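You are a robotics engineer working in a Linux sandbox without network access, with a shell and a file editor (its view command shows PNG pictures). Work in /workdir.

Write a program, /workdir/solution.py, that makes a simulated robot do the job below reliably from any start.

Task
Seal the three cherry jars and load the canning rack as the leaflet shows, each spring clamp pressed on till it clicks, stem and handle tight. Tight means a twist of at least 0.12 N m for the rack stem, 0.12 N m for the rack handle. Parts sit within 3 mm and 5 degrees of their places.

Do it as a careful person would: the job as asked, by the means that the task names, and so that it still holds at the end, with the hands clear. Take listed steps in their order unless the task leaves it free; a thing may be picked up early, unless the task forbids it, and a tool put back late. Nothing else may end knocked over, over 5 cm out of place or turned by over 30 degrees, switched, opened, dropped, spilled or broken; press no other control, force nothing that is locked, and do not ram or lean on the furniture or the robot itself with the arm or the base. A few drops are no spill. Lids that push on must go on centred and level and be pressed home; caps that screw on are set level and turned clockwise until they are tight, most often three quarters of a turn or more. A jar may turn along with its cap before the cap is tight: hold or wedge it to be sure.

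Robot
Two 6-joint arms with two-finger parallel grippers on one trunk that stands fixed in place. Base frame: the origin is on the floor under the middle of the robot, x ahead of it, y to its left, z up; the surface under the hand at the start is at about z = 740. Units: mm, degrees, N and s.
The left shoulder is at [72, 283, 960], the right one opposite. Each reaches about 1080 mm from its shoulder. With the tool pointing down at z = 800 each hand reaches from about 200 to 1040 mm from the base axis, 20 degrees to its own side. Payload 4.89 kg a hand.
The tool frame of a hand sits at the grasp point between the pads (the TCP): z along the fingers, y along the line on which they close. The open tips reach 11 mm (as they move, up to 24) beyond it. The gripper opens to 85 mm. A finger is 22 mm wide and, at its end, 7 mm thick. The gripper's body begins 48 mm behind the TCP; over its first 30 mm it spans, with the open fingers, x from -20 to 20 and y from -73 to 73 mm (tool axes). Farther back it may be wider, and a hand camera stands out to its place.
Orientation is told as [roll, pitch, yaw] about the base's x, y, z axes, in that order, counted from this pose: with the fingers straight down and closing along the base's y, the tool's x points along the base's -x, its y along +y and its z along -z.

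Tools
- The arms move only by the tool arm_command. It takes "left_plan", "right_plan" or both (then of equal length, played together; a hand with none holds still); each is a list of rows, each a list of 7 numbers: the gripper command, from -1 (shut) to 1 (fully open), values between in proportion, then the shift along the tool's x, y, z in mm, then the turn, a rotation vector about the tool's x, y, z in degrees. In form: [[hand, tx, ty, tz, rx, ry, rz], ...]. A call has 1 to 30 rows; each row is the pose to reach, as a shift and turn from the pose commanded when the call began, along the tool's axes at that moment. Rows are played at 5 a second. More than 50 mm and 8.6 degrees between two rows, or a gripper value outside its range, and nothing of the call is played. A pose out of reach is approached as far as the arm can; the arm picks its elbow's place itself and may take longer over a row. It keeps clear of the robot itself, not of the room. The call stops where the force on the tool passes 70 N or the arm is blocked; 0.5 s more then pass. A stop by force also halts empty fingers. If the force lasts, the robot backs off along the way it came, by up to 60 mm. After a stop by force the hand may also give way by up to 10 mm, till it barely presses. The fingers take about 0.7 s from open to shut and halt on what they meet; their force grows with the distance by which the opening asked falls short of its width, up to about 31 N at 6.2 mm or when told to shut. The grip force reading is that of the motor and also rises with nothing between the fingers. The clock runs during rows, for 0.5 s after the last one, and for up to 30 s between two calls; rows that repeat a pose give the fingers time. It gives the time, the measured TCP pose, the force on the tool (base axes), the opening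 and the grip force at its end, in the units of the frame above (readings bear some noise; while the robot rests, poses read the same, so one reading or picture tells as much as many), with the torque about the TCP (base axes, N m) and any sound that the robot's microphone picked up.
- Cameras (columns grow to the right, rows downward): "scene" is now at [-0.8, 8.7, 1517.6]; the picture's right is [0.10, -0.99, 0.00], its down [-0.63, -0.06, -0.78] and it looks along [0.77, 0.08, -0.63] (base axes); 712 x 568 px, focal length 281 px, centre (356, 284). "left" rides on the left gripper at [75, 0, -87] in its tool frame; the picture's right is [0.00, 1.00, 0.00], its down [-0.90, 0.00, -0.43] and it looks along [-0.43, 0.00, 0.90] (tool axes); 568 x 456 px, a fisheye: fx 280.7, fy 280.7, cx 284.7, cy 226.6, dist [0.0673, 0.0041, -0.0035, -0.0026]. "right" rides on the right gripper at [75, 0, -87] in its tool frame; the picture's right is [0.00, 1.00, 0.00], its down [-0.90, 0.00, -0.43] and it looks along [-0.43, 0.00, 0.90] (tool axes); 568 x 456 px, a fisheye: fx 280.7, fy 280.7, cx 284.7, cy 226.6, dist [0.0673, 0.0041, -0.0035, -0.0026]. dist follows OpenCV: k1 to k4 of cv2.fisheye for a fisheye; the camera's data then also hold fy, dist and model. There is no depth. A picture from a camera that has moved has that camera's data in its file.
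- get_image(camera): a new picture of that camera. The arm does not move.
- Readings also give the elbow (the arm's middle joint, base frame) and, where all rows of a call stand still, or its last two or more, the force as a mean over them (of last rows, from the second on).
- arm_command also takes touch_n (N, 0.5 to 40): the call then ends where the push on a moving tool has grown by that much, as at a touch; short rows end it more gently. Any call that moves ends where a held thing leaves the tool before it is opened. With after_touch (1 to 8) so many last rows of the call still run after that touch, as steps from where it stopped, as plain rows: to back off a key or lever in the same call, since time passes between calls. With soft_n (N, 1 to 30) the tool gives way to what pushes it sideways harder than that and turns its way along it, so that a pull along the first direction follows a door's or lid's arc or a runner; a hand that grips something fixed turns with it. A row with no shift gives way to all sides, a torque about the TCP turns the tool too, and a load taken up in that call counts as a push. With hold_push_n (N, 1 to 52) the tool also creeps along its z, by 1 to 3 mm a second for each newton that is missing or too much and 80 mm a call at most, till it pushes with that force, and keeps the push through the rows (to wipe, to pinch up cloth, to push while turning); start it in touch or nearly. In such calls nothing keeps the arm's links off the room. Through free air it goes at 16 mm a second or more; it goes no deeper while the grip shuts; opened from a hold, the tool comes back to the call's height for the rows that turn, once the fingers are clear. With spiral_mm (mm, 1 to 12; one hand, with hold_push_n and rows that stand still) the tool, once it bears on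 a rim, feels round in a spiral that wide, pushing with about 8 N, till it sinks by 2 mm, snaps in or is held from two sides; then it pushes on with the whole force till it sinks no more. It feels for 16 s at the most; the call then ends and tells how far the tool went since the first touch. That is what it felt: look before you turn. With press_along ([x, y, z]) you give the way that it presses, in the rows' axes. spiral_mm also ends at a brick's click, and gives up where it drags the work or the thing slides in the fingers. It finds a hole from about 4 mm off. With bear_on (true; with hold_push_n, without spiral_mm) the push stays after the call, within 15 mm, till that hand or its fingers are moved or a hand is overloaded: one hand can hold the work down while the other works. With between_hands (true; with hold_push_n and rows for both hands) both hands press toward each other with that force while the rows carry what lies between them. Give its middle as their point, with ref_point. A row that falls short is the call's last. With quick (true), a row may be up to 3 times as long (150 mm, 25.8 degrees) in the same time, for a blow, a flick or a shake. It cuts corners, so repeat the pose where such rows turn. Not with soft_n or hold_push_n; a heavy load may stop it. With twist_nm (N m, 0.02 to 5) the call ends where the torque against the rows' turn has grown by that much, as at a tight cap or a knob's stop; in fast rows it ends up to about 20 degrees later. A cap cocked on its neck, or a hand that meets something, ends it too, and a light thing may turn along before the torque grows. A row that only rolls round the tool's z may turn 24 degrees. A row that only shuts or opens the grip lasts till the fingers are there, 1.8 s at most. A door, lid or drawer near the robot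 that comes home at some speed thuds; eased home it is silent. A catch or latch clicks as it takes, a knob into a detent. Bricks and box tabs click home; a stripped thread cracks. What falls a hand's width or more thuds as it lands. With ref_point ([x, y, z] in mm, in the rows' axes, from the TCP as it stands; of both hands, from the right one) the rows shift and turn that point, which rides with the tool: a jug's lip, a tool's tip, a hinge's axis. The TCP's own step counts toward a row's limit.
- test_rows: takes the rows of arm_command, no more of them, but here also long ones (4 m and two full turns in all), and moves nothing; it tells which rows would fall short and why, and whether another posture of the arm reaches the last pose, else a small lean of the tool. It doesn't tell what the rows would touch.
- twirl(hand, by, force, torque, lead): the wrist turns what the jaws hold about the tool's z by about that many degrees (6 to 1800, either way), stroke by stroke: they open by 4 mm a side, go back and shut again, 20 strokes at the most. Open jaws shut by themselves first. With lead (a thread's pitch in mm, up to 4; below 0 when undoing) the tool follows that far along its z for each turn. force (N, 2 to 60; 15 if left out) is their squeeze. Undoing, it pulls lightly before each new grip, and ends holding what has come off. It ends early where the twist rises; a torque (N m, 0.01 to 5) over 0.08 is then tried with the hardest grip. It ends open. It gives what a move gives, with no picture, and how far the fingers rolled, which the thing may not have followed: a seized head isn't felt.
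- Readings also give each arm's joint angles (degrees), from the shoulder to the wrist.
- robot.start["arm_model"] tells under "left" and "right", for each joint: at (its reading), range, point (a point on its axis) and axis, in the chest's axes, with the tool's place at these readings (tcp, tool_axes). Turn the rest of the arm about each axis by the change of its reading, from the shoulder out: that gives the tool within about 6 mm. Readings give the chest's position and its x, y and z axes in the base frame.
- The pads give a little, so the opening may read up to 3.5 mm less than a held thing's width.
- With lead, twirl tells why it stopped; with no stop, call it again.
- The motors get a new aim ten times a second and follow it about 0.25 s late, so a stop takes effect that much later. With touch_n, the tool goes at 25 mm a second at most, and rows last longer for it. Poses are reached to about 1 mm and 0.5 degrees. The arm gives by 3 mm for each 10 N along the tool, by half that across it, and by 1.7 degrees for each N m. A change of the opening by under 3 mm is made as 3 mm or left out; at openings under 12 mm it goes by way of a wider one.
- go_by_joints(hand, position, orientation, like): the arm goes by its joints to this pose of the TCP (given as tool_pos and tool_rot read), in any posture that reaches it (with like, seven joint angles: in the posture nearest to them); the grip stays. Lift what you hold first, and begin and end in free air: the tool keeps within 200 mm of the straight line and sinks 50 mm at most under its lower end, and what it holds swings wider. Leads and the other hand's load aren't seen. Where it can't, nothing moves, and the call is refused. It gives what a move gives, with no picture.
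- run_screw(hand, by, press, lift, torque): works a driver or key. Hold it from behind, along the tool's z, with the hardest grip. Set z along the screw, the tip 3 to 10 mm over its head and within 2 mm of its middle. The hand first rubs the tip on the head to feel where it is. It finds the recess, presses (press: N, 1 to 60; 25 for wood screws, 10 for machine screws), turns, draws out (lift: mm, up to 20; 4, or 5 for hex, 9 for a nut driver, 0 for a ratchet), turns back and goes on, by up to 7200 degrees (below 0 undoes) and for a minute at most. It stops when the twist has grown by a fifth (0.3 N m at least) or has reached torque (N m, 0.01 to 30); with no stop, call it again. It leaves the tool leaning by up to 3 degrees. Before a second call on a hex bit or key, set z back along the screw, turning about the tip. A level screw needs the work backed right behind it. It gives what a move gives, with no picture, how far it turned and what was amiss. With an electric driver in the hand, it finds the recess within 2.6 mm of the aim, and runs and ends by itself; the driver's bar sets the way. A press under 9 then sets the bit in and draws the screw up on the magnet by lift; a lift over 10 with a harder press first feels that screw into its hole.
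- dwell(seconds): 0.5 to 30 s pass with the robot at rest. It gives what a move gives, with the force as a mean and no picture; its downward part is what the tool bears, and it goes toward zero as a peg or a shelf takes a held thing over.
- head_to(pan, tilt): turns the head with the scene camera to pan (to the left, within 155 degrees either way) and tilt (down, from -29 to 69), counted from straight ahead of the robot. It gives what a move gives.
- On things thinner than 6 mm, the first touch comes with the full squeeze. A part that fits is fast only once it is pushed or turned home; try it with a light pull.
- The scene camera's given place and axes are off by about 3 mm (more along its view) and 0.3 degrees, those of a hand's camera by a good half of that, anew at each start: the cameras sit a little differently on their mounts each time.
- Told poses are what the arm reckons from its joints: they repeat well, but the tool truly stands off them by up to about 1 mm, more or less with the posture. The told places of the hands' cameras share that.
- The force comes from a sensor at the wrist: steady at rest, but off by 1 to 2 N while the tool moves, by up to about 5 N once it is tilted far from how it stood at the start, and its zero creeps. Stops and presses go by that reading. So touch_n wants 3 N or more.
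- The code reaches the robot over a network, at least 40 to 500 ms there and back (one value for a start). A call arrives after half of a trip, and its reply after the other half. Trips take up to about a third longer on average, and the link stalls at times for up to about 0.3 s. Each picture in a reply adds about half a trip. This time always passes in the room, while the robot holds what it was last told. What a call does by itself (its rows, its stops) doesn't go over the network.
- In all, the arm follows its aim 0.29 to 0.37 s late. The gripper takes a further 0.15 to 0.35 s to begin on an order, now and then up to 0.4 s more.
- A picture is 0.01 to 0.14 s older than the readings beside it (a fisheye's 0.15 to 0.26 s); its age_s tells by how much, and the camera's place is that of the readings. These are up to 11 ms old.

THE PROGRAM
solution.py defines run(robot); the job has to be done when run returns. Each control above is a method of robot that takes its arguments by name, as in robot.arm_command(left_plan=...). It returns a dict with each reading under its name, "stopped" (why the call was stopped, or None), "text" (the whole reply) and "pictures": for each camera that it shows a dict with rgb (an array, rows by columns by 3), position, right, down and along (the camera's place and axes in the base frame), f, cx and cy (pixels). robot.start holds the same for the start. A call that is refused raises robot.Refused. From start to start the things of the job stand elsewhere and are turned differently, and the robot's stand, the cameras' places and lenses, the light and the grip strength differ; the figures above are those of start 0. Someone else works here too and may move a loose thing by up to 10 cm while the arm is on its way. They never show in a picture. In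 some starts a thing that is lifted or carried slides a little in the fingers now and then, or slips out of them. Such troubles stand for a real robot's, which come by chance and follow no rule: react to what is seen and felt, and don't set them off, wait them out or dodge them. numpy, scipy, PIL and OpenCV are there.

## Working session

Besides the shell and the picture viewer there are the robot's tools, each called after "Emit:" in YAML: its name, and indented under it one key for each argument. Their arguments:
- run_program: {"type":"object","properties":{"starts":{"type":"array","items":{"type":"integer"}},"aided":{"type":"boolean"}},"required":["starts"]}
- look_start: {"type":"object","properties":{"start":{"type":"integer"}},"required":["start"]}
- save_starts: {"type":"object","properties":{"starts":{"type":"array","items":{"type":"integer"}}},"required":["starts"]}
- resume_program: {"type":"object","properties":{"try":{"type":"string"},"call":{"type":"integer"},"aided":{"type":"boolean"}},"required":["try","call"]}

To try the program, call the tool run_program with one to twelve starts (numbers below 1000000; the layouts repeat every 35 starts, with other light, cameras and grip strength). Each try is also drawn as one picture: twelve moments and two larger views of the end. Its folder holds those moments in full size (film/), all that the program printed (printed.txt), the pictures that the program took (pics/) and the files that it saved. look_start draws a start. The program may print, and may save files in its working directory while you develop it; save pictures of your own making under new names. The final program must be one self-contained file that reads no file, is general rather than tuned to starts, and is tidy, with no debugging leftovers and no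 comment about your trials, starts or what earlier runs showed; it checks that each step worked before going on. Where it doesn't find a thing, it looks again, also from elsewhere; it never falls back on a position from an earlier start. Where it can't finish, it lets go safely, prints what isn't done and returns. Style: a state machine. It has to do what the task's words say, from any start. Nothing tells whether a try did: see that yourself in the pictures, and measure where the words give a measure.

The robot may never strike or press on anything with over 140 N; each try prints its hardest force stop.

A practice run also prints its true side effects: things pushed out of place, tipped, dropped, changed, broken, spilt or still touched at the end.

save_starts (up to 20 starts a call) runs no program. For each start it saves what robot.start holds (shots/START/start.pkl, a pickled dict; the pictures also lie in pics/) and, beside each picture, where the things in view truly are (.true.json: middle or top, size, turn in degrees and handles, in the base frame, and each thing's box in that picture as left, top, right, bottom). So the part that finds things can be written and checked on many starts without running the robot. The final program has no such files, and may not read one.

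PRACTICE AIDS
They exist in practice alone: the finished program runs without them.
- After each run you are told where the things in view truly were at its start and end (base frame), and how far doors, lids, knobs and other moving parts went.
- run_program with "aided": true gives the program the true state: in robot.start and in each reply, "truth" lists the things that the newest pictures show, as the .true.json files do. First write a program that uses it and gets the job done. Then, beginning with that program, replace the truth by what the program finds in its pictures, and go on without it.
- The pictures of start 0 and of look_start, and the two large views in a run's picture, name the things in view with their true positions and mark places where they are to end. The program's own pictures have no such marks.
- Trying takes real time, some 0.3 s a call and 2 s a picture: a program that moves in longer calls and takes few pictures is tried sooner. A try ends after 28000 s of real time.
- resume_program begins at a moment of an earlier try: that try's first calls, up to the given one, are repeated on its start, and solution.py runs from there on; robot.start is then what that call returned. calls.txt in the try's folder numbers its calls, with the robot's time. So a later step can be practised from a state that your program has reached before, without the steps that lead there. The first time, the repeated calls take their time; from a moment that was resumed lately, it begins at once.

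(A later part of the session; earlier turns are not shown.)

Emit:
run_program:
  starts: [161,162,163,164,165,166,167,168,169,170,171,172]

```text
start 161: the program ran to its end; ended at 1045 s after 552 calls; force stops 0; side effects: none; picture: runs/038_start161/film.png
truly, at the start (base frame, mm): canning rack middle [799.0, -38.0, 752.0], turned 101.0 degrees; cherry jar middle [594.0, 377.0, 777.0], turned -103.0 degrees; rubber ring middle [721.0, 255.0, 757.0], turned 180.0 degrees; glass lid middle [736.0, 126.0, 753.0], turned -4.0 degrees; cherry jar middle [834.0, 364.0, 785.0], turned -31.0 degrees; rubber ring middle [821.0, 255.0, 757.0], turned 180.0 degrees; glass lid middle [834.0, 126.0, 753.0], turned 22.0 degrees; cherry jar middle [1035.0, 356.0, 767.0], turned 92.0 degrees; rubber ring middle [921.0, 255.0, 757.0], turned 180.0 degrees; glass lid middle [925.0, 167.0, 753.0], turned -90.0 degrees; retainer wheel middle [730.0, -452.0, 754.0], turned 162.0 degrees; spring clamp middle [659.0, -310.0, 751.0], turned -143.0 degrees; spring clamp middle [981.0, -300.0, 751.0], turned 58.0 degrees; spring clamp middle [872.0, -294.0, 755.0], turned 53.0 degrees; rack stem middle [925.0, -260.0, 802.0], turned -90.0 degrees; rack handle middle [868.0, -392.0, 764.0], turned 103.0 degrees
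truly, at the end (base frame, mm): canning rack middle [606.0, -39.0, 752.0], turned 91.0 degrees; cherry jar middle [577.0, 7.0, 784.0], turned -144.0 degrees; rubber ring middle [721.0, 255.0, 757.0], turned 180.0 degrees; glass lid middle [736.0, 126.0, 753.0], turned -4.0 degrees; cherry jar middle [580.0, -87.0, 784.0], turned -65.0 degrees; rubber ring middle [821.0, 255.0, 757.0], turned 180.0 degrees; glass lid middle [834.0, 126.0, 753.0], turned 22.0 degrees; cherry jar middle [660.0, -39.0, 784.0], turned -12.0 degrees; rubber ring middle [921.0, 255.0, 757.0], turned 180.0 degrees; glass lid middle [925.0, 167.0, 753.0], turned -90.0 degrees; retainer wheel middle [730.0, -452.0, 754.0], turned 162.0 degrees; spring clamp middle [659.0, -310.0, 751.0], turned -143.0 degrees; spring clamp middle [981.0, -300.0, 751.0], turned 58.0 degrees; spring clamp middle [872.0, -294.0, 755.0], turned 53.0 degrees; rack stem middle [606.0, -39.0, 806.0], turned -70.0 degrees; rack handle middle [868.0, -392.0, 764.0], turned 103.0 degrees
While laying the rings on: the fingers did not close on the ring.
While laying the rings on: the fingers did not close on the ring.
While laying the rings on: the fingers did not close on the ring.
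While laying the rings on: the fingers did not close on the ring.
While laying the rings on: the fingers did not close on the ring.
While laying the rings on: the fingers did not close on the ring.
While laying the rings on: the fingers did not close on the ring.
While laying the rings on: the fingers did not close on the ring.
Not done: laying the rings on, putting the lids on, setting the clamps on, pressing the clamps home, putting the wheel on, setting the handle on, screwing the handle tight, checking the loaded rack

start 162: the program ran to its end; ended at 989 s after 575 calls; force stops 0; side effects: none; picture: runs/038_start162/film.png
truly, at the start (base frame, mm): canning rack middle [720.0, 134.0, 752.0], turned 81.0 degrees; cherry jar middle [459.0, 480.0, 777.0], turned -44.0 degrees; rubber ring middle [671.0, 455.0, 757.0], turned 180.0 degrees; glass lid middle [560.0, 547.0, 745.0], turned -73.0 degrees; cherry jar middle [776.0, 574.0, 785.0], turned 75.0 degrees; rubber ring middle [771.0, 455.0, 757.0], turned 180.0 degrees; glass lid middle [793.0, 317.0, 752.0], turned -27.0 degrees; cherry jar middle [914.0, 579.0, 785.0], turned -53.0 degrees; rubber ring middle [871.0, 455.0, 757.0], turned 180.0 degrees; glass lid middle [875.0, 367.0, 753.0], turned -90.0 degrees; retainer wheel middle [685.0, -218.0, 754.0], turned 171.0 degrees; spring clamp middle [682.0, -11.0, 755.0], turned 149.0 degrees; spring clamp middle [853.0, -133.0, 755.0], turned 167.0 degrees; spring clamp middle [781.0, -122.0, 755.0], turned -100.0 degrees; rack stem middle [875.0, -60.0, 802.0], turned -90.0 degrees; rack handle middle [784.0, -280.0, 757.0], turned -87.0 degrees
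truly, at the end (base frame, mm): canning rack middle [551.0, 158.0, 752.0], turned 90.0 degrees; cherry jar middle [522.0, 110.0, 784.0], turned -115.0 degrees; rubber ring middle [671.0, 455.0, 757.0], turned 180.0 degrees; glass lid middle [560.0, 547.0, 745.0], turned -73.0 degrees; cherry jar middle [606.0, 158.0, 784.0], turned 3.0 degrees; rubber ring middle [771.0, 455.0, 757.0], turned 180.0 degrees; glass lid middle [793.0, 317.0, 752.0], turned -27.0 degrees; cherry jar middle [524.0, 205.0, 784.0], turned -5.0 degrees; rubber ring middle [871.0, 455.0, 757.0], turned 180.0 degrees; glass lid middle [875.0, 367.0, 753.0], turned -90.0 degrees; retainer wheel middle [685.0, -218.0, 754.0], turned 171.0 degrees; spring clamp middle [682.0, -11.0, 755.0], turned 149.0 degrees; spring clamp middle [853.0, -133.0, 755.0], turned 167.0 degrees; spring clamp middle [781.0, -122.0, 755.0], turned -100.0 degrees; rack stem middle [551.0, 158.0, 806.0], turned -71.0 degrees; rack handle middle [785.0, -280.0, 757.0], turned -88.0 degrees
While laying the rings on: the fingers did not close on the ring.
While laying the rings on: the fingers did not close on the ring.
While laying the rings on: the fingers did not close on the ring.
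While laying the rings on: the fingers did not close on the ring.
While laying the rings on: the fingers did not close on the ring.
While laying the rings on: the fingers did not close on the ring.
While laying the rings on: the fingers did not close on the ring.
While laying the rings on: the fingers did not close on the ring.
Not done: laying the rings on, putting the lids on, setting the clamps on, pressing the clamps home, putting the wheel on, setting the handle on, screwing the handle tight, checking the loaded rack

start 163: the program ran to its end; ended at 1182 s after 573 calls; force stops 0; side effects: none; picture: runs/038_start163/film.png
truly, at the start (base frame, mm): canning rack middle [833.0, 126.0, 752.0], turned -13.0 degrees; cherry jar middle [714.0, 503.0, 785.0], turned 157.0 degrees; rubber ring middle [721.0, 405.0, 757.0], turned 180.0 degrees; glass lid middle [725.0, 317.0, 753.0], turned -90.0 degrees; cherry jar middle [825.0, 490.0, 785.0], turned -90.0 degrees; rubber ring middle [821.0, 405.0, 757.0], turned 180.0 degrees; glass lid middle [825.0, 317.0, 753.0], turned -90.0 degrees; cherry jar middle [908.0, 523.0, 785.0], turned -29.0 degrees; rubber ring middle [921.0, 405.0, 757.0], turned 180.0 degrees; glass lid middle [898.0, 325.0, 753.0], turned 171.0 degrees; retainer wheel middle [716.0, -265.0, 754.0], turned 177.0 degrees; spring clamp middle [715.0, -87.0, 755.0], turned 179.0 degrees; spring clamp middle [840.0, -231.0, 755.0], turned 27.0 degrees; spring clamp middle [835.0, -302.0, 755.0], turned -8.0 degrees; rack stem middle [925.0, -110.0, 802.0], turned -90.0 degrees; rack handle middle [882.0, -57.0, 764.0], turned -19.0 degrees
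truly, at the end (base frame, mm): canning rack middle [604.0, 108.0, 752.0], turned -32.0 degrees; cherry jar middle [576.0, 61.0, 784.0], turned 96.0 degrees; rubber ring middle [721.0, 405.0, 757.0], turned 180.0 degrees; glass lid middle [725.0, 317.0, 753.0], turned -90.0 degrees; cherry jar middle [578.0, 156.0, 784.0], turned -108.0 degrees; rubber ring middle [821.0, 405.0, 757.0], turned 180.0 degrees; glass lid middle [825.0, 317.0, 753.0], turned -90.0 degrees; cherry jar middle [659.0, 106.0, 784.0], turned -102.0 degrees; rubber ring middle [921.0, 405.0, 757.0], turned 180.0 degrees; glass lid middle [898.0, 325.0, 753.0], turned 171.0 degrees; retainer wheel middle [716.0, -265.0, 754.0], turned 177.0 degrees; spring clamp middle [715.0, -87.0, 755.0], turned 179.0 degrees; spring clamp middle [840.0, -231.0, 755.0], turned 27.0 degrees; spring clamp middle [835.0, -302.0, 755.0], turned -8.0 degrees; rack stem middle [604.0, 108.0, 806.0], turned -112.0 degrees; rack handle middle [882.0, -57.0, 764.0], turned -19.0 degrees
While seating the jars: the fingers did not close on the jar.
While laying the rings on: the fingers did not close on the ring.
While laying the rings on: the fingers did not close on the ring.
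While laying the rings on: the fingers did not close on the ring.
While laying the rings on: the fingers did not close on the ring.
While laying the rings on: the fingers did not close on the ring.
While laying the rings on: the fingers did not close on the ring.
While laying the rings on: the fingers did not close on the ring.
While laying the rings on: the fingers did not close on the ring.
Not done: laying the rings on, putting the lids on, setting the clamps on, pressing the clamps home, putting the wheel on, setting the handle on, screwing the handle tight, checking the loaded rack

start 164: the program ran to its end; ended at 1809 s after 1004 calls; force stops 0; side effects: none; picture: runs/038_start164/film.png
truly, at the start (base frame, mm): canning rack middle [834.0, 61.0, 752.0], turned -79.0 degrees; cherry jar middle [726.0, 483.0, 785.0], turned -31.0 degrees; rubber ring middle [721.0, 355.0, 757.0], turned 180.0 degrees; glass lid middle [732.0, 228.0, 753.0], turned 45.0 degrees; cherry jar middle [812.0, 467.0, 785.0], turned -74.0 degrees; rubber ring middle [821.0, 355.0, 757.0], turned 180.0 degrees; glass lid middle [825.0, 267.0, 753.0], turned -90.0 degrees; cherry jar middle [973.0, 503.0, 781.0], turned 30.0 degrees; rubber ring middle [921.0, 355.0, 757.0], turned 180.0 degrees; glass lid middle [925.0, 267.0, 753.0], turned -90.0 degrees; retainer wheel middle [705.0, -347.0, 754.0], turned 12.0 degrees; spring clamp middle [761.0, -239.0, 755.0], turned 36.0 degrees; spring clamp middle [939.0, -271.0, 755.0], turned 143.0 degrees; spring clamp middle [879.0, -204.0, 755.0], turned -2.0 degrees; rack stem middle [925.0, -160.0, 802.0], turned -90.0 degrees; rack handle middle [926.0, -84.0, 757.0], turned 172.0 degrees
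truly, at the end (base frame, mm): canning rack middle [604.0, 62.0, 752.0], turned -28.0 degrees; cherry jar middle [578.0, 13.0, 784.0], turned -111.0 degrees; rubber ring middle [575.0, 10.0, 814.0], turned -118.0 degrees; glass lid middle [577.0, 13.0, 821.0], turned 30.0 degrees; cherry jar middle [658.0, 64.0, 784.0], turned -130.0 degrees; rubber ring middle [662.0, 65.0, 814.0], turned 3.0 degrees; glass lid middle [658.0, 64.0, 821.0], turned -119.0 degrees; cherry jar middle [574.0, 107.0, 784.0], turned -8.0 degrees; rubber ring middle [573.0, 111.0, 814.0], turned 123.0 degrees; glass lid middle [574.0, 107.0, 821.0], turned -59.0 degrees; retainer wheel middle [604.0, 62.0, 844.0], turned 32.0 degrees; spring clamp middle [578.0, 13.0, 820.0], turned 152.0 degrees; spring clamp middle [574.0, 107.0, 820.0], turned 153.0 degrees; spring clamp middle [658.0, 64.0, 820.0], turned -28.0 degrees; rack stem middle [604.0, 62.0, 806.0], turned -68.0 degrees; rack handle middle [604.0, 62.0, 867.0], turned 167.0 degrees
All is done.

start 165: the program ran to its end; ended at 1739 s after 1082 calls; force stops 0; side effects: none; picture: runs/038_start165/film.png
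truly, at the start (base frame, mm): canning rack middle [793.0, 69.0, 752.0], turned 17.0 degrees; cherry jar middle [601.0, 438.0, 777.0], turned -97.0 degrees; rubber ring middle [721.0, 355.0, 757.0], turned 180.0 degrees; glass lid middle [725.0, 267.0, 753.0], turned -90.0 degrees; cherry jar middle [795.0, 453.0, 785.0], turned 58.0 degrees; rubber ring middle [821.0, 355.0, 757.0], turned 180.0 degrees; glass lid middle [825.0, 267.0, 753.0], turned -90.0 degrees; cherry jar middle [944.0, 468.0, 785.0], turned -179.0 degrees; rubber ring middle [921.0, 355.0, 757.0], turned 180.0 degrees; glass lid middle [925.0, 267.0, 753.0], turned -90.0 degrees; retainer wheel middle [733.0, -337.0, 754.0], turned -96.0 degrees; spring clamp middle [717.0, -112.0, 755.0], turned 9.0 degrees; spring clamp middle [860.0, -215.0, 755.0], turned 19.0 degrees; spring clamp middle [871.0, -140.0, 755.0], turned 93.0 degrees; rack stem middle [925.0, -160.0, 802.0], turned -90.0 degrees; rack handle middle [952.0, -450.0, 756.0], turned 42.0 degrees
truly, at the end (base frame, mm): canning rack middle [605.0, 57.0, 752.0], turned -30.0 degrees; cherry jar middle [578.0, 104.0, 784.0], turned -138.0 degrees; rubber ring middle [577.0, 107.0, 814.0], turned 119.0 degrees; glass lid middle [725.0, 267.0, 753.0], turned -90.0 degrees; cherry jar middle [577.0, 10.0, 784.0], turned 21.0 degrees; rubber ring middle [821.0, 355.0, 757.0], turned 180.0 degrees; glass lid middle [825.0, 267.0, 753.0], turned -90.0 degrees; cherry jar middle [659.0, 56.0, 784.0], turned 111.0 degrees; rubber ring middle [574.0, 7.0, 814.0], turned -121.0 degrees; glass lid middle [925.0, 267.0, 753.0], turned -90.0 degrees; retainer wheel middle [733.0, -337.0, 754.0], turned -96.0 degrees; spring clamp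 middle [717.0, -112.0, 755.0], turned 9.0 degrees; spring clamp middle [860.0, -215.0, 755.0], turned 19.0 degrees; spring clamp middle [871.0, -140.0, 755.0], turned 93.0 degrees; rack stem middle [605.0, 57.0, 806.0], turned -70.0 degrees; rack handle middle [952.0, -450.0, 756.0], turned 42.0 degrees
While setting the rack within reach: the fingers did not close on the rack.
While laying the rings on: the fingers did not close on the ring.
While laying the rings on: the fingers did not close on the ring.
While laying the rings on: the fingers did not close on the ring.
While laying the rings on: the fingers did not close on the ring.
While laying the rings on: the fingers did not close on the ring.
While laying the rings on: the fingers did not close on the ring.
While laying the rings on: the fingers did not close on the ring.
While laying the rings on: the fingers did not close on the ring.
While laying the rings on: the fingers did not close on the ring.
While laying the rings on: the fingers did not close on the ring.
While laying the rings on: the fingers did not close on the ring.
While laying the rings on: the fingers did not close on the ring.
While laying the rings on: the fingers did not close on the ring.
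While laying the rings on: the fingers did not close on the ring.
While laying the rings on: the fingers did not close on the ring.
While laying the rings on: the fingers did not close on the ring.
While laying the rings on: the fingers did not close on the ring.
While laying the rings on: the fingers did not close on the ring.
While laying the rings on: the fingers did not close on the ring.
While laying the rings on: the fingers did not close on the ring.
While laying the rings on: the fingers did not close on the ring.
Not done: laying the rings on, putting the lids on, setting the clamps on, pressing the clamps home, putting the wheel on, setting the handle on, screwing the handle tight, checking the loaded rack

start 166: the program ran to its end; ended at 1661 s after 908 calls; force stops 0; side effects: none; picture: runs/038_start166/film.png
truly, at the start (base frame, mm): canning rack middle [789.0, 134.0, 752.0], turned -81.0 degrees; cherry jar middle [659.0, 527.0, 785.0], turned 7.0 degrees; rubber ring middle [669.0, 432.0, 757.0], turned 180.0 degrees; glass lid middle [673.0, 344.0, 753.0], turned -90.0 degrees; cherry jar middle [748.0, 543.0, 785.0], turned 104.0 degrees; rubber ring middle [769.0, 432.0, 757.0], turned 180.0 degrees; glass lid middle [777.0, 324.0, 753.0], turned 126.0 degrees; cherry jar middle [869.0, 550.0, 785.0], turned 132.0 degrees; rubber ring middle [869.0, 431.0, 757.0], turned 180.0 degrees; glass lid middle [873.0, 343.0, 753.0], turned -90.0 degrees; retainer wheel middle [689.0, -249.0, 754.0], turned 31.0 degrees; spring clamp middle [593.0, -103.0, 747.0], turned -74.0 degrees; spring clamp middle [720.0, -60.0, 768.0], turned -90.0 degrees; spring clamp middle [789.0, -18.0, 755.0], turned -17.0 degrees;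 rack stem middle [875.0, -60.0, 802.0], turned -90.0 degrees; rack handle middle [888.0, -233.0, 764.0], turned -35.0 degrees
truly, at the end (base frame, mm): canning rack middle [553.0, 146.0, 752.0], turned -27.0 degrees; cherry jar middle [527.0, 96.0, 784.0], turned -70.0 degrees; rubber ring middle [524.0, 92.0, 814.0], turned -118.0 degrees; glass lid middle [527.0, 96.0, 821.0], turned -123.0 degrees; cherry jar middle [607.0, 148.0, 784.0], turned 47.0 degrees; rubber ring middle [611.0, 149.0, 814.0], turned 1.0 degrees; glass lid middle [606.0, 149.0, 821.0], turned 95.0 degrees; cherry jar middle [523.0, 192.0, 784.0], turned 140.0 degrees; rubber ring middle [520.0, 195.0, 814.0], turned 121.0 degrees; glass lid middle [523.0, 192.0, 821.0], turned -85.0 degrees; retainer wheel middle [554.0, 146.0, 844.0], turned 93.0 degrees; spring clamp middle [527.0, 96.0, 820.0], turned -27.0 degrees; spring clamp middle [607.0, 148.0, 820.0], turned -28.0 degrees; spring clamp middle [523.0, 192.0, 820.0], turned -27.0 degrees; rack stem middle [553.0, 146.0, 806.0], turned -67.0 degrees; rack handle middle [553.0, 146.0, 867.0], turned 6.0 degrees
While seating the jars: the jar slipped out of the fingers.
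All is done.

start 167: the program ran to its end; ended at 987 s after 546 calls; force stops 0; side effects: none; picture: runs/038_start167/film.png
truly, at the start (base frame, mm): canning rack middle [881.0, 47.0, 752.0], turned -95.0 degrees; cherry jar middle [798.0, 424.0, 785.0], turned 8.0 degrees; rubber ring middle [771.0, 305.0, 757.0], turned 180.0 degrees; glass lid middle [775.0, 217.0, 753.0], turned -90.0 degrees; cherry jar middle [876.0, 496.0, 767.0], turned -175.0 degrees; rubber ring middle [871.0, 305.0, 757.0], turned 180.0 degrees; glass lid middle [875.0, 217.0, 753.0], turned -90.0 degrees; cherry jar middle [967.0, 423.0, 785.0], turned 83.0 degrees; rubber ring middle [971.0, 305.0, 757.0], turned 180.0 degrees; glass lid middle [975.0, 217.0, 753.0], turned -90.0 degrees; retainer wheel middle [771.0, -354.0, 754.0], turned 157.0 degrees; spring clamp middle [765.0, -210.0, 768.0], turned -90.0 degrees; spring clamp middle [886.0, -274.0, 755.0], turned -116.0 degrees; spring clamp middle [860.0, -147.0, 754.0], turned -63.0 degrees; rack stem middle [975.0, -210.0, 802.0], turned -90.0 degrees; rack handle middle [968.0, -412.0, 764.0], turned -178.0 degrees
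truly, at the end (base frame, mm): canning rack middle [654.0, 11.0, 752.0], turned -151.0 degrees; cherry jar middle [627.0, 58.0, 784.0], turned -23.0 degrees; rubber ring middle [771.0, 305.0, 757.0], turned 180.0 degrees; glass lid middle [775.0, 217.0, 753.0], turned -90.0 degrees; cherry jar middle [626.0, -36.0, 784.0], turned 86.0 degrees; rubber ring middle [871.0, 305.0, 757.0], turned 180.0 degrees; glass lid middle [875.0, 217.0, 753.0], turned -90.0 degrees; cherry jar middle [709.0, 10.0, 784.0], turned 85.0 degrees; rubber ring middle [971.0, 305.0, 757.0], turned 180.0 degrees; glass lid middle [975.0, 217.0, 753.0], turned -90.0 degrees; retainer wheel middle [771.0, -354.0, 754.0], turned 157.0 degrees; spring clamp middle [765.0, -210.0, 768.0], turned -90.0 degrees; spring clamp middle [886.0, -274.0, 755.0], turned -116.0 degrees; spring clamp middle [860.0, -146.0, 754.0], turned -63.0 degrees; rack stem middle [654.0, 11.0, 806.0], turned -71.0 degrees; rack handle middle [968.0, -412.0, 764.0], turned -178.0 degrees
truly, parts that move: kitchen door lever turns from 0 (shut) to 40 (open) degrees: -0 at the start, -0 to -0 on the way, -0 at the end
While laying the rings on: the fingers did not close on the ring.
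While laying the rings on: the fingers did not close on the ring.
While laying the rings on: the fingers did not close on the ring.
While laying the rings on: the fingers did not close on the ring.
While laying the rings on: the fingers did not close on the ring.
While laying the rings on: the fingers did not close on the ring.
While laying the rings on: the fingers did not close on the ring.
While laying the rings on: the fingers did not close on the ring.
Not done: laying the rings on, putting the lids on, setting the clamps on, pressing the clamps home, putting the wheel on, setting the handle on, screwing the handle tight, checking the loaded rack

start 168: the program ran to its end; ended at 1120 s after 618 calls; force stops 0; side effects: none; picture: runs/038_start168/film.png
truly, at the start (base frame, mm): canning rack middle [800.0, 79.0, 752.0], turned -90.0 degrees; cherry jar middle [655.0, 460.0, 781.0], turned -130.0 degrees; rubber ring middle [721.0, 355.0, 757.0], turned 180.0 degrees; glass lid middle [725.0, 267.0, 753.0], turned -90.0 degrees; cherry jar middle [851.0, 502.0, 781.0], turned 126.0 degrees; rubber ring middle [821.0, 355.0, 757.0], turned 180.0 degrees; glass lid middle [800.0, 240.0, 753.0], turned -93.0 degrees; cherry jar middle [990.0, 448.0, 782.0], turned 152.0 degrees; rubber ring middle [921.0, 355.0, 757.0], turned 180.0 degrees; glass lid middle [925.0, 267.0, 753.0], turned -90.0 degrees; retainer wheel middle [734.0, -308.0, 754.0], turned 68.0 degrees; spring clamp middle [704.0, -104.0, 752.0], turned -175.0 degrees; spring clamp middle [820.0, -206.0, 755.0], turned 150.0 degrees; spring clamp middle [927.0, -240.0, 755.0], turned 54.0 degrees; rack stem middle [925.0, -160.0, 802.0], turned -90.0 degrees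; rack handle middle [930.0, -333.0, 764.0], turned -30.0 degrees
truly, at the end (base frame, mm): canning rack middle [602.0, 56.0, 752.0], turned -149.0 degrees; cherry jar middle [576.0, 9.0, 784.0], turned 141.0 degrees; rubber ring middle [721.0, 355.0, 757.0], turned 180.0 degrees; glass lid middle [725.0, 267.0, 753.0], turned -90.0 degrees; cherry jar middle [574.0, 103.0, 784.0], turned 113.0 degrees; rubber ring middle [821.0, 355.0, 757.0], turned 180.0 degrees; glass lid middle [800.0, 240.0, 753.0], turned -93.0 degrees; cherry jar middle [657.0, 58.0, 784.0], turned 125.0 degrees; rubber ring middle [921.0, 355.0, 757.0], turned 180.0 degrees; glass lid middle [925.0, 267.0, 753.0], turned -90.0 degrees; retainer wheel middle [734.0, -308.0, 754.0], turned 68.0 degrees; spring clamp middle [704.0, -104.0, 752.0], turned -175.0 degrees; spring clamp middle [820.0, -206.0, 755.0], turned 150.0 degrees; spring clamp middle [927.0, -240.0, 755.0], turned 54.0 degrees; rack stem middle [602.0, 56.0, 806.0], turned -69.0 degrees; rack handle middle [930.0, -333.0, 764.0], turned -30.0 degrees
truly, parts that move: kitchen door lever turns from 0 (shut) to 40 (open) degrees: -0 at the start, -0 to -0 on the way, -0 at the end; kitchen door turns from 0 (shut) to 100 (open) degrees: 94 at the start, 94 to 94 on the way, 94 at the end
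While seating the jars: the jar slipped out of the fingers.
While laying the rings on: the fingers did not close on the ring.
While laying the rings on: the fingers did not close on the ring.
While laying the rings on: the fingers did not close on the ring.
While laying the rings on: the fingers did not close on the ring.
While laying the rings on: the fingers did not close on the ring.
While laying the rings on: the fingers did not close on the ring.
While laying the rings on: the fingers did not close on the ring.
While laying the rings on: the fingers did not close on the ring.
Not done: laying the rings on, putting the lids on, setting the clamps on, pressing the clamps home, putting the wheel on, setting the handle on, screwing the handle tight, checking the loaded rack

start 169: the program ran to its end; ended at 1256 s after 642 calls; force stops 0; side effects: none; picture: runs/038_start169/film.png
truly, at the start (base frame, mm): canning rack middle [869.0, 172.0, 752.0], turned -169.0 degrees; cherry jar middle [740.0, 603.0, 781.0], turned 71.0 degrees; rubber ring middle [771.0, 455.0, 757.0], turned 180.0 degrees; glass lid middle [775.0, 367.0, 753.0], turned -90.0 degrees; cherry jar middle [875.0, 540.0, 785.0], turned -90.0 degrees; rubber ring middle [871.0, 455.0, 757.0], turned 180.0 degrees; glass lid middle [875.0, 367.0, 753.0], turned -90.0 degrees; cherry jar middle [1011.0, 543.0, 785.0], turned 90.0 degrees; rubber ring middle [971.0, 455.0, 757.0], turned 180.0 degrees; glass lid middle [975.0, 367.0, 753.0], turned -90.0 degrees; retainer wheel middle [767.0, -218.0, 754.0], turned -63.0 degrees; spring clamp middle [754.0, -54.0, 768.0], turned -92.0 degrees; spring clamp middle [884.0, -160.0, 755.0], turned 69.0 degrees; spring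 clamp middle [881.0, 3.0, 754.0], turned 78.0 degrees; rack stem middle [964.0, -60.0, 802.0], turned -92.0 degrees; rack handle middle [904.0, -258.0, 764.0], turned 28.0 degrees
truly, at the end (base frame, mm): canning rack middle [647.0, 160.0, 752.0], turned -150.0 degrees; cherry jar middle [702.0, 160.0, 784.0], turned 11.0 degrees; rubber ring middle [771.0, 455.0, 757.0], turned 180.0 degrees; glass lid middle [775.0, 367.0, 753.0], turned -90.0 degrees; cherry jar middle [620.0, 114.0, 784.0], turned -165.0 degrees; rubber ring middle [871.0, 455.0, 757.0], turned 180.0 degrees; glass lid middle [875.0, 367.0, 753.0], turned -90.0 degrees; cherry jar middle [621.0, 207.0, 784.0], turned 169.0 degrees; rubber ring middle [971.0, 455.0, 757.0], turned 180.0 degrees; glass lid middle [975.0, 367.0, 753.0], turned -90.0 degrees; retainer wheel middle [767.0, -218.0, 754.0], turned -63.0 degrees; spring clamp middle [754.0, -54.0, 768.0], turned -92.0 degrees; spring clamp middle [884.0, -160.0, 755.0], turned 69.0 degrees; spring clamp middle [881.0, 3.0, 754.0], turned 78.0 degrees; rack stem middle [647.0, 160.0, 806.0], turned -111.0 degrees; rack handle middle [904.0, -258.0, 764.0], turned 28.0 degrees
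While checking the cameras: the right camera does not make out the rack.
While laying the rings on: the fingers did not close on the ring.
While laying the rings on: the fingers did not close on the ring.
While laying the rings on: the fingers did not close on the ring.
While laying the rings on: the fingers did not close on the ring.
While laying the rings on: the fingers did not close on the ring.
While laying the rings on: the fingers did not close on the ring.
While laying the rings on: the fingers did not close on the ring.
While laying the rings on: the fingers did not close on the ring.
Not done: laying the rings on, putting the lids on, setting the clamps on, pressing the clamps home, putting the wheel on, setting the handle on, screwing the handle tight, checking the loaded rack

start 170: the program ran to its end; ended at 1042 s after 588 calls; force stops 0; side effects: none; picture: runs/038_start170/film.png
truly, at the start (base frame, mm): canning rack middle [841.0, 75.0, 752.0], turned -88.0 degrees; cherry jar middle [544.0, 426.0, 777.0], turned -165.0 degrees; rubber ring middle [721.0, 355.0, 757.0], turned 180.0 degrees; glass lid middle [723.0, 226.0, 753.0], turned -116.0 degrees; cherry jar middle [826.0, 464.0, 785.0], turned 120.0 degrees; rubber ring middle [821.0, 355.0, 757.0], turned 180.0 degrees; glass lid middle [825.0, 267.0, 753.0], turned -90.0 degrees; cherry jar middle [939.0, 503.0, 781.0], turned -105.0 degrees; rubber ring middle [921.0, 355.0, 757.0], turned 180.0 degrees; glass lid middle [915.0, 273.0, 753.0], turned -42.0 degrees; retainer wheel middle [714.0, -292.0, 754.0], turned -71.0 degrees; spring clamp middle [702.0, -99.0, 754.0], turned -82.0 degrees; spring clamp middle [892.0, -335.0, 755.0], turned -169.0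 degrees; spring clamp middle [962.0, -162.0, 755.0], turned -90.0 degrees; rack stem middle [925.0, -160.0, 802.0], turned -90.0 degrees; rack handle middle [902.0, -220.0, 764.0], turned -34.0 degrees
truly, at the end (base frame, mm): canning rack middle [602.0, 60.0, 752.0], turned -147.0 degrees; cherry jar middle [573.0, 106.0, 784.0], turned 160.0 degrees; rubber ring middle [721.0, 355.0, 757.0], turned 180.0 degrees; glass lid middle [723.0, 226.0, 753.0], turned -116.0 degrees; cherry jar middle [577.0, 11.0, 784.0], turned 75.0 degrees; rubber ring middle [821.0, 355.0, 757.0], turned 179.0 degrees; glass lid middle [825.0, 267.0, 753.0], turned -90.0 degrees; cherry jar middle [656.0, 63.0, 784.0], turned -165.0 degrees; rubber ring middle [921.0, 355.0, 757.0], turned 180.0 degrees; glass lid middle [915.0, 273.0, 753.0], turned -42.0 degrees; retainer wheel middle [714.0, -292.0, 754.0], turned -71.0 degrees; spring clamp middle [702.0, -99.0, 754.0], turned -82.0 degrees; spring clamp middle [892.0, -335.0, 755.0], turned -169.0 degrees; spring clamp middle [962.0, -162.0, 755.0], turned -90.0 degrees; rack stem middle [602.0, 60.0, 806.0], turned -67.0 degrees; rack handle middle [902.0, -220.0, 764.0], turned -34.0 degrees
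While laying the rings on: the fingers did not close on the ring.
While laying the rings on: the fingers did not close on the ring.
While laying the rings on: the fingers did not close on the ring.
While laying the rings on: the fingers did not close on the ring.
While laying the rings on: the fingers did not close on the ring.
While laying the rings on: the fingers did not close on the ring.
While laying the rings on: the fingers did not close on the ring.
While laying the rings on: the fingers did not close on the ring.
Not done: laying the rings on, putting the lids on, setting the clamps on, pressing the clamps home, putting the wheel on, setting the handle on, screwing the handle tight, checking the loaded rack

start 171: the program ran to its end; ended at 931 s after 533 calls; force stops 0; side effects: none; picture: runs/038_start171/film.png
truly, at the start (base frame, mm): canning rack middle [760.0, 58.0, 752.0], turned -87.0 degrees; cherry jar middle [744.0, 461.0, 785.0], turned -41.0 degrees; rubber ring middle [721.0, 355.0, 757.0], turned 180.0 degrees; glass lid middle [767.0, 283.0, 753.0], turned 174.0 degrees; cherry jar middle [825.0, 440.0, 785.0], turned -90.0 degrees; rubber ring middle [821.0, 355.0, 757.0], turned 180.0 degrees; glass lid middle [847.0, 238.0, 753.0], turned -116.0 degrees; cherry jar middle [987.0, 493.0, 782.0], turned 148.0 degrees; rubber ring middle [921.0, 355.0, 757.0], turned 180.0 degrees; glass lid middle [933.0, 232.0, 753.0], turned 0.0 degrees; retainer wheel middle [722.0, -359.0, 754.0], turned -137.0 degrees; spring clamp middle [657.0, -216.0, 753.0], turned 157.0 degrees; spring clamp middle [905.0, -255.0, 755.0], turned -155.0 degrees; spring clamp middle [806.0, -97.0, 754.0], turned 84.0 degrees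; rack stem middle [925.0, -160.0, 802.0], turned -90.0 degrees; rack handle middle [954.0, -347.0, 764.0], turned 27.0 degrees
truly, at the end (base frame, mm): canning rack middle [602.0, 58.0, 752.0], turned -149.0 degrees; cherry jar middle [575.0, 105.0, 784.0], turned -75.0 degrees; rubber ring middle [721.0, 355.0, 757.0], turned -180.0 degrees; glass lid middle [767.0, 283.0, 753.0], turned 174.0 degrees; cherry jar middle [576.0, 10.0, 784.0], turned -137.0 degrees; rubber ring middle [821.0, 355.0, 757.0], turned 180.0 degrees; glass lid middle [847.0, 238.0, 753.0], turned -116.0 degrees; cherry jar middle [657.0, 59.0, 784.0], turned 162.0 degrees; rubber ring middle [921.0, 355.0, 757.0], turned 180.0 degrees; glass lid middle [933.0, 232.0, 753.0], turned 0.0 degrees; retainer wheel middle [722.0, -359.0, 754.0], turned -137.0 degrees; spring clamp middle [657.0, -216.0, 753.0], turned 157.0 degrees; spring clamp middle [905.0, -255.0, 755.0], turned -155.0 degrees; spring clamp middle [806.0, -97.0, 754.0], turned 84.0 degrees; rack stem middle [602.0, 58.0, 806.0], turned -69.0 degrees; rack handle middle [954.0, -347.0, 764.0], turned 27.0 degrees
While laying the rings on: the fingers did not close on the ring.
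While laying the rings on: the fingers did not close on the ring.
While laying the rings on: the fingers did not close on the ring.
While laying the rings on: the fingers did not close on the ring.
While laying the rings on: the fingers did not close on the ring.
While laying the rings on: the fingers did not close on the ring.
While laying the rings on: the fingers did not close on the ring.
While laying the rings on: the fingers did not close on the ring.
Not done: laying the rings on, putting the lids on, setting the clamps on, pressing the clamps home, putting the wheel on, setting the handle on, screwing the handle tight, checking the loaded rack

start 172: the program ran to its end; ended at 1061 s after 523 calls; force stops 0; side effects: none; picture: runs/038_start172/film.png
truly, at the start (base frame, mm): canning rack middle [790.0, 148.0, 752.0], turned -122.0 degrees; cherry jar middle [696.0, 576.0, 785.0], turned 36.0 degrees; rubber ring middle [721.0, 455.0, 757.0], turned 180.0 degrees; glass lid middle [730.0, 337.0, 753.0], turned 39.0 degrees; cherry jar middle [813.0, 569.0, 785.0], turned 88.0 degrees; rubber ring middle [821.0, 455.0, 757.0], turned 180.0 degrees; glass lid middle [825.0, 367.0, 753.0], turned -90.0 degrees; cherry jar middle [962.0, 544.0, 785.0], turned -73.0 degrees; rubber ring middle [921.0, 455.0, 757.0], turned 180.0 degrees; glass lid middle [925.0, 367.0, 753.0], turned -90.0 degrees; retainer wheel middle [756.0, -259.0, 754.0], turned 35.0 degrees; spring clamp middle [648.0, -112.0, 747.0], turned -72.0 degrees; spring clamp middle [902.0, -116.0, 755.0], turned -44.0 degrees; spring clamp middle [802.0, -38.0, 766.0], turned 84.0 degrees; rack stem middle [925.0, -60.0, 802.0], turned -90.0 degrees; rack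 handle middle [952.0, -242.0, 764.0], turned 163.0 degrees
truly, at the end (base frame, mm): canning rack middle [604.0, 156.0, 752.0], turned -150.0 degrees; cherry jar middle [577.0, 204.0, 784.0], turned 8.0 degrees; rubber ring middle [721.0, 455.0, 757.0], turned 180.0 degrees; glass lid middle [730.0, 337.0, 753.0], turned 39.0 degrees; cherry jar middle [578.0, 108.0, 784.0], turned 45.0 degrees; rubber ring middle [821.0, 455.0, 757.0], turned 180.0 degrees; glass lid middle [825.0, 367.0, 753.0], turned -90.0 degrees; cherry jar middle [659.0, 156.0, 784.0], turned -64.0 degrees; rubber ring middle [921.0, 455.0, 757.0], turned 180.0 degrees; glass lid middle [925.0, 367.0, 753.0], turned -90.0 degrees; retainer wheel middle [756.0, -259.0, 754.0], turned 35.0 degrees; spring clamp middle [648.0, -112.0, 747.0], turned -72.0 degrees; spring clamp middle [902.0, -116.0, 755.0], turned -44.0 degrees; spring clamp middle [802.0, -38.0, 766.0], turned 84.0 degrees; rack stem middle [604.0, 156.0, 806.0], turned -110.0 degrees; rack handle middle [952.0, -242.0, 764.0], turned 163.0 degrees
While laying the rings on: the fingers did not close on the ring.
While laying the rings on: the fingers did not close on the ring.
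While laying the rings on: the fingers did not close on the ring.
While laying the rings on: the fingers did not close on the ring.
While laying the rings on: the fingers did not close on the ring.
While laying the rings on: the fingers did not close on the ring.
While laying the rings on: the fingers did not close on the ring.
While laying the rings on: the fingers did not close on the ring.
Not done: laying the rings on, putting the lids on, setting the clamps on, pressing the clamps home, putting the wheel on, setting the handle on, screwing the handle tight, checking the loaded rack
```

```bash
cd /workdir; for s in 161 164 165 166 170; do echo $s; grep -B1 -A3 "GRASP ring" runs/038_start$s/log.txt | grep -v "STOP\|find\|INSERT\|seen.*NOT" | head -9 | cut -c1-150; done; grep -B1 -A1 "GRASP ring" runs/032_start137/log.txt | head
```

```text
161
 355  seen #69 ring [724.6 254.2 756. ] t0 y180 s1.41
 355 GRASP ring hold 0 lean 20 cost 18 roll -3
 359 PRINT While laying the rings on: the fingers did not close on the ring. op 0.0 [673.1 254.4 778.8]
 360 == RINGS t 703
--
 382  seen #78 ring [824.4 254.1 756. ] t0 y180 s1.42
 382 GRASP ring hold 0 lean 20 cost 18 roll -2
 386 PRINT While laying the rings on: the fingers did not close on the ring. op 0.0 [772.2 254.3 779.6]
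 387 == RINGS t 754
164
 333  seen #68 ring [725.5 355.  756. ] t0 y180 s1.94
 333 GRASP ring hold 0 lean 0 cost 12 roll 7
 338  grasped op 10.0 err [-0.1  0.2 30.1]
 349   touch [579.6  13.6 812.8] short 4.9
--
 365  seen #75 ring [825.5 354.9 756. ] t0 y-180 s1.79
 365 GRASP ring hold 0 lean 0 cost 12 roll 5
 372  grasped op 10.0 err [-0.6  0.4 31.2]
 383   touch [659.2  63.  813.1] short 5.0
165
 310  seen #67 ring [724.3 354.8 756. ] t0 y180 s1.80
 310 GRASP ring hold 0 lean 20 cost 18 roll 7
 314 PRINT While laying the rings on: the fingers did not close on the ring. op 0.0 [673.  355.2 778.9]
 315 == RINGS t 579
--
 337  seen #76 ring [823.9 354.9 756. ] t0 y-180 s1.47
 337 GRASP ring hold 0 lean 20 cost 18 roll 6
 341 PRINT While laying the rings on: the fingers did not close on the ring. op 0.0 [772.6 354.  779.6]
 342 == RINGS t 622
166
 367  seen #74 ring [674.2 432.1 756. ] t0 y180 s2.02
 367 GRASP ring hold 0 lean 0 cost 12 roll 15
 370   touch [630.7 432.5 780.2] short 3.5
 376  grasped op 9.9 err [-1.4  0.1 30.5]
--
 402  seen #81 ring [774.2 432.  756. ] t0 y180 s1.79
 402 GRASP ring hold 0 lean 0 cost 12 roll 13
 406   touch [730.8 432.4 780.3] short 3.6
 412  grasped op 9.9 err [-0.5 -0.1 29.6]
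170
 382  seen #79 ring [725.4 355.2 756. ] t0 y-180 s1.95
 382 GRASP ring hold 0 lean 20 cost 18 roll 7
 386 PRINT While laying the rings on: the fingers did not close on the ring. op 0.0 [674.  355.9 778.7]
 387 == RINGS t 714
--
 409  seen #88 ring [825.4 354.9 756. ] t0 y-180 s1.79
 409 GRASP ring hold 0 lean 20 cost 18 roll 6
 413 PRINT While laying the rings on: the fingers did not close on the ring. op 0.0 [773.4 354.6 778.2]
 414 == RINGS t 758
 318  seen #65 ring [725.1 455.3 756. ] t0 y-180 s1.86
 318 GRASP ring hold 0 lean 0 cost 12 roll 15
 323  grasped op 10.0 err [-0.3 -0.5 30.3]
--
 348  seen #72 ring [825.  455.2 756. ] t0 y180 s1.90
 348 GRASP ring hold 0 lean 0 cost 12 roll 14
 353  grasped op 10.0 err [-0.7  0.3 30.1]
--
 379  seen #79 ring [924.9 454.9 756. ] t0 y180 s1.68
 379 GRASP ring hold 0 lean 0 cost 12 roll 12
```

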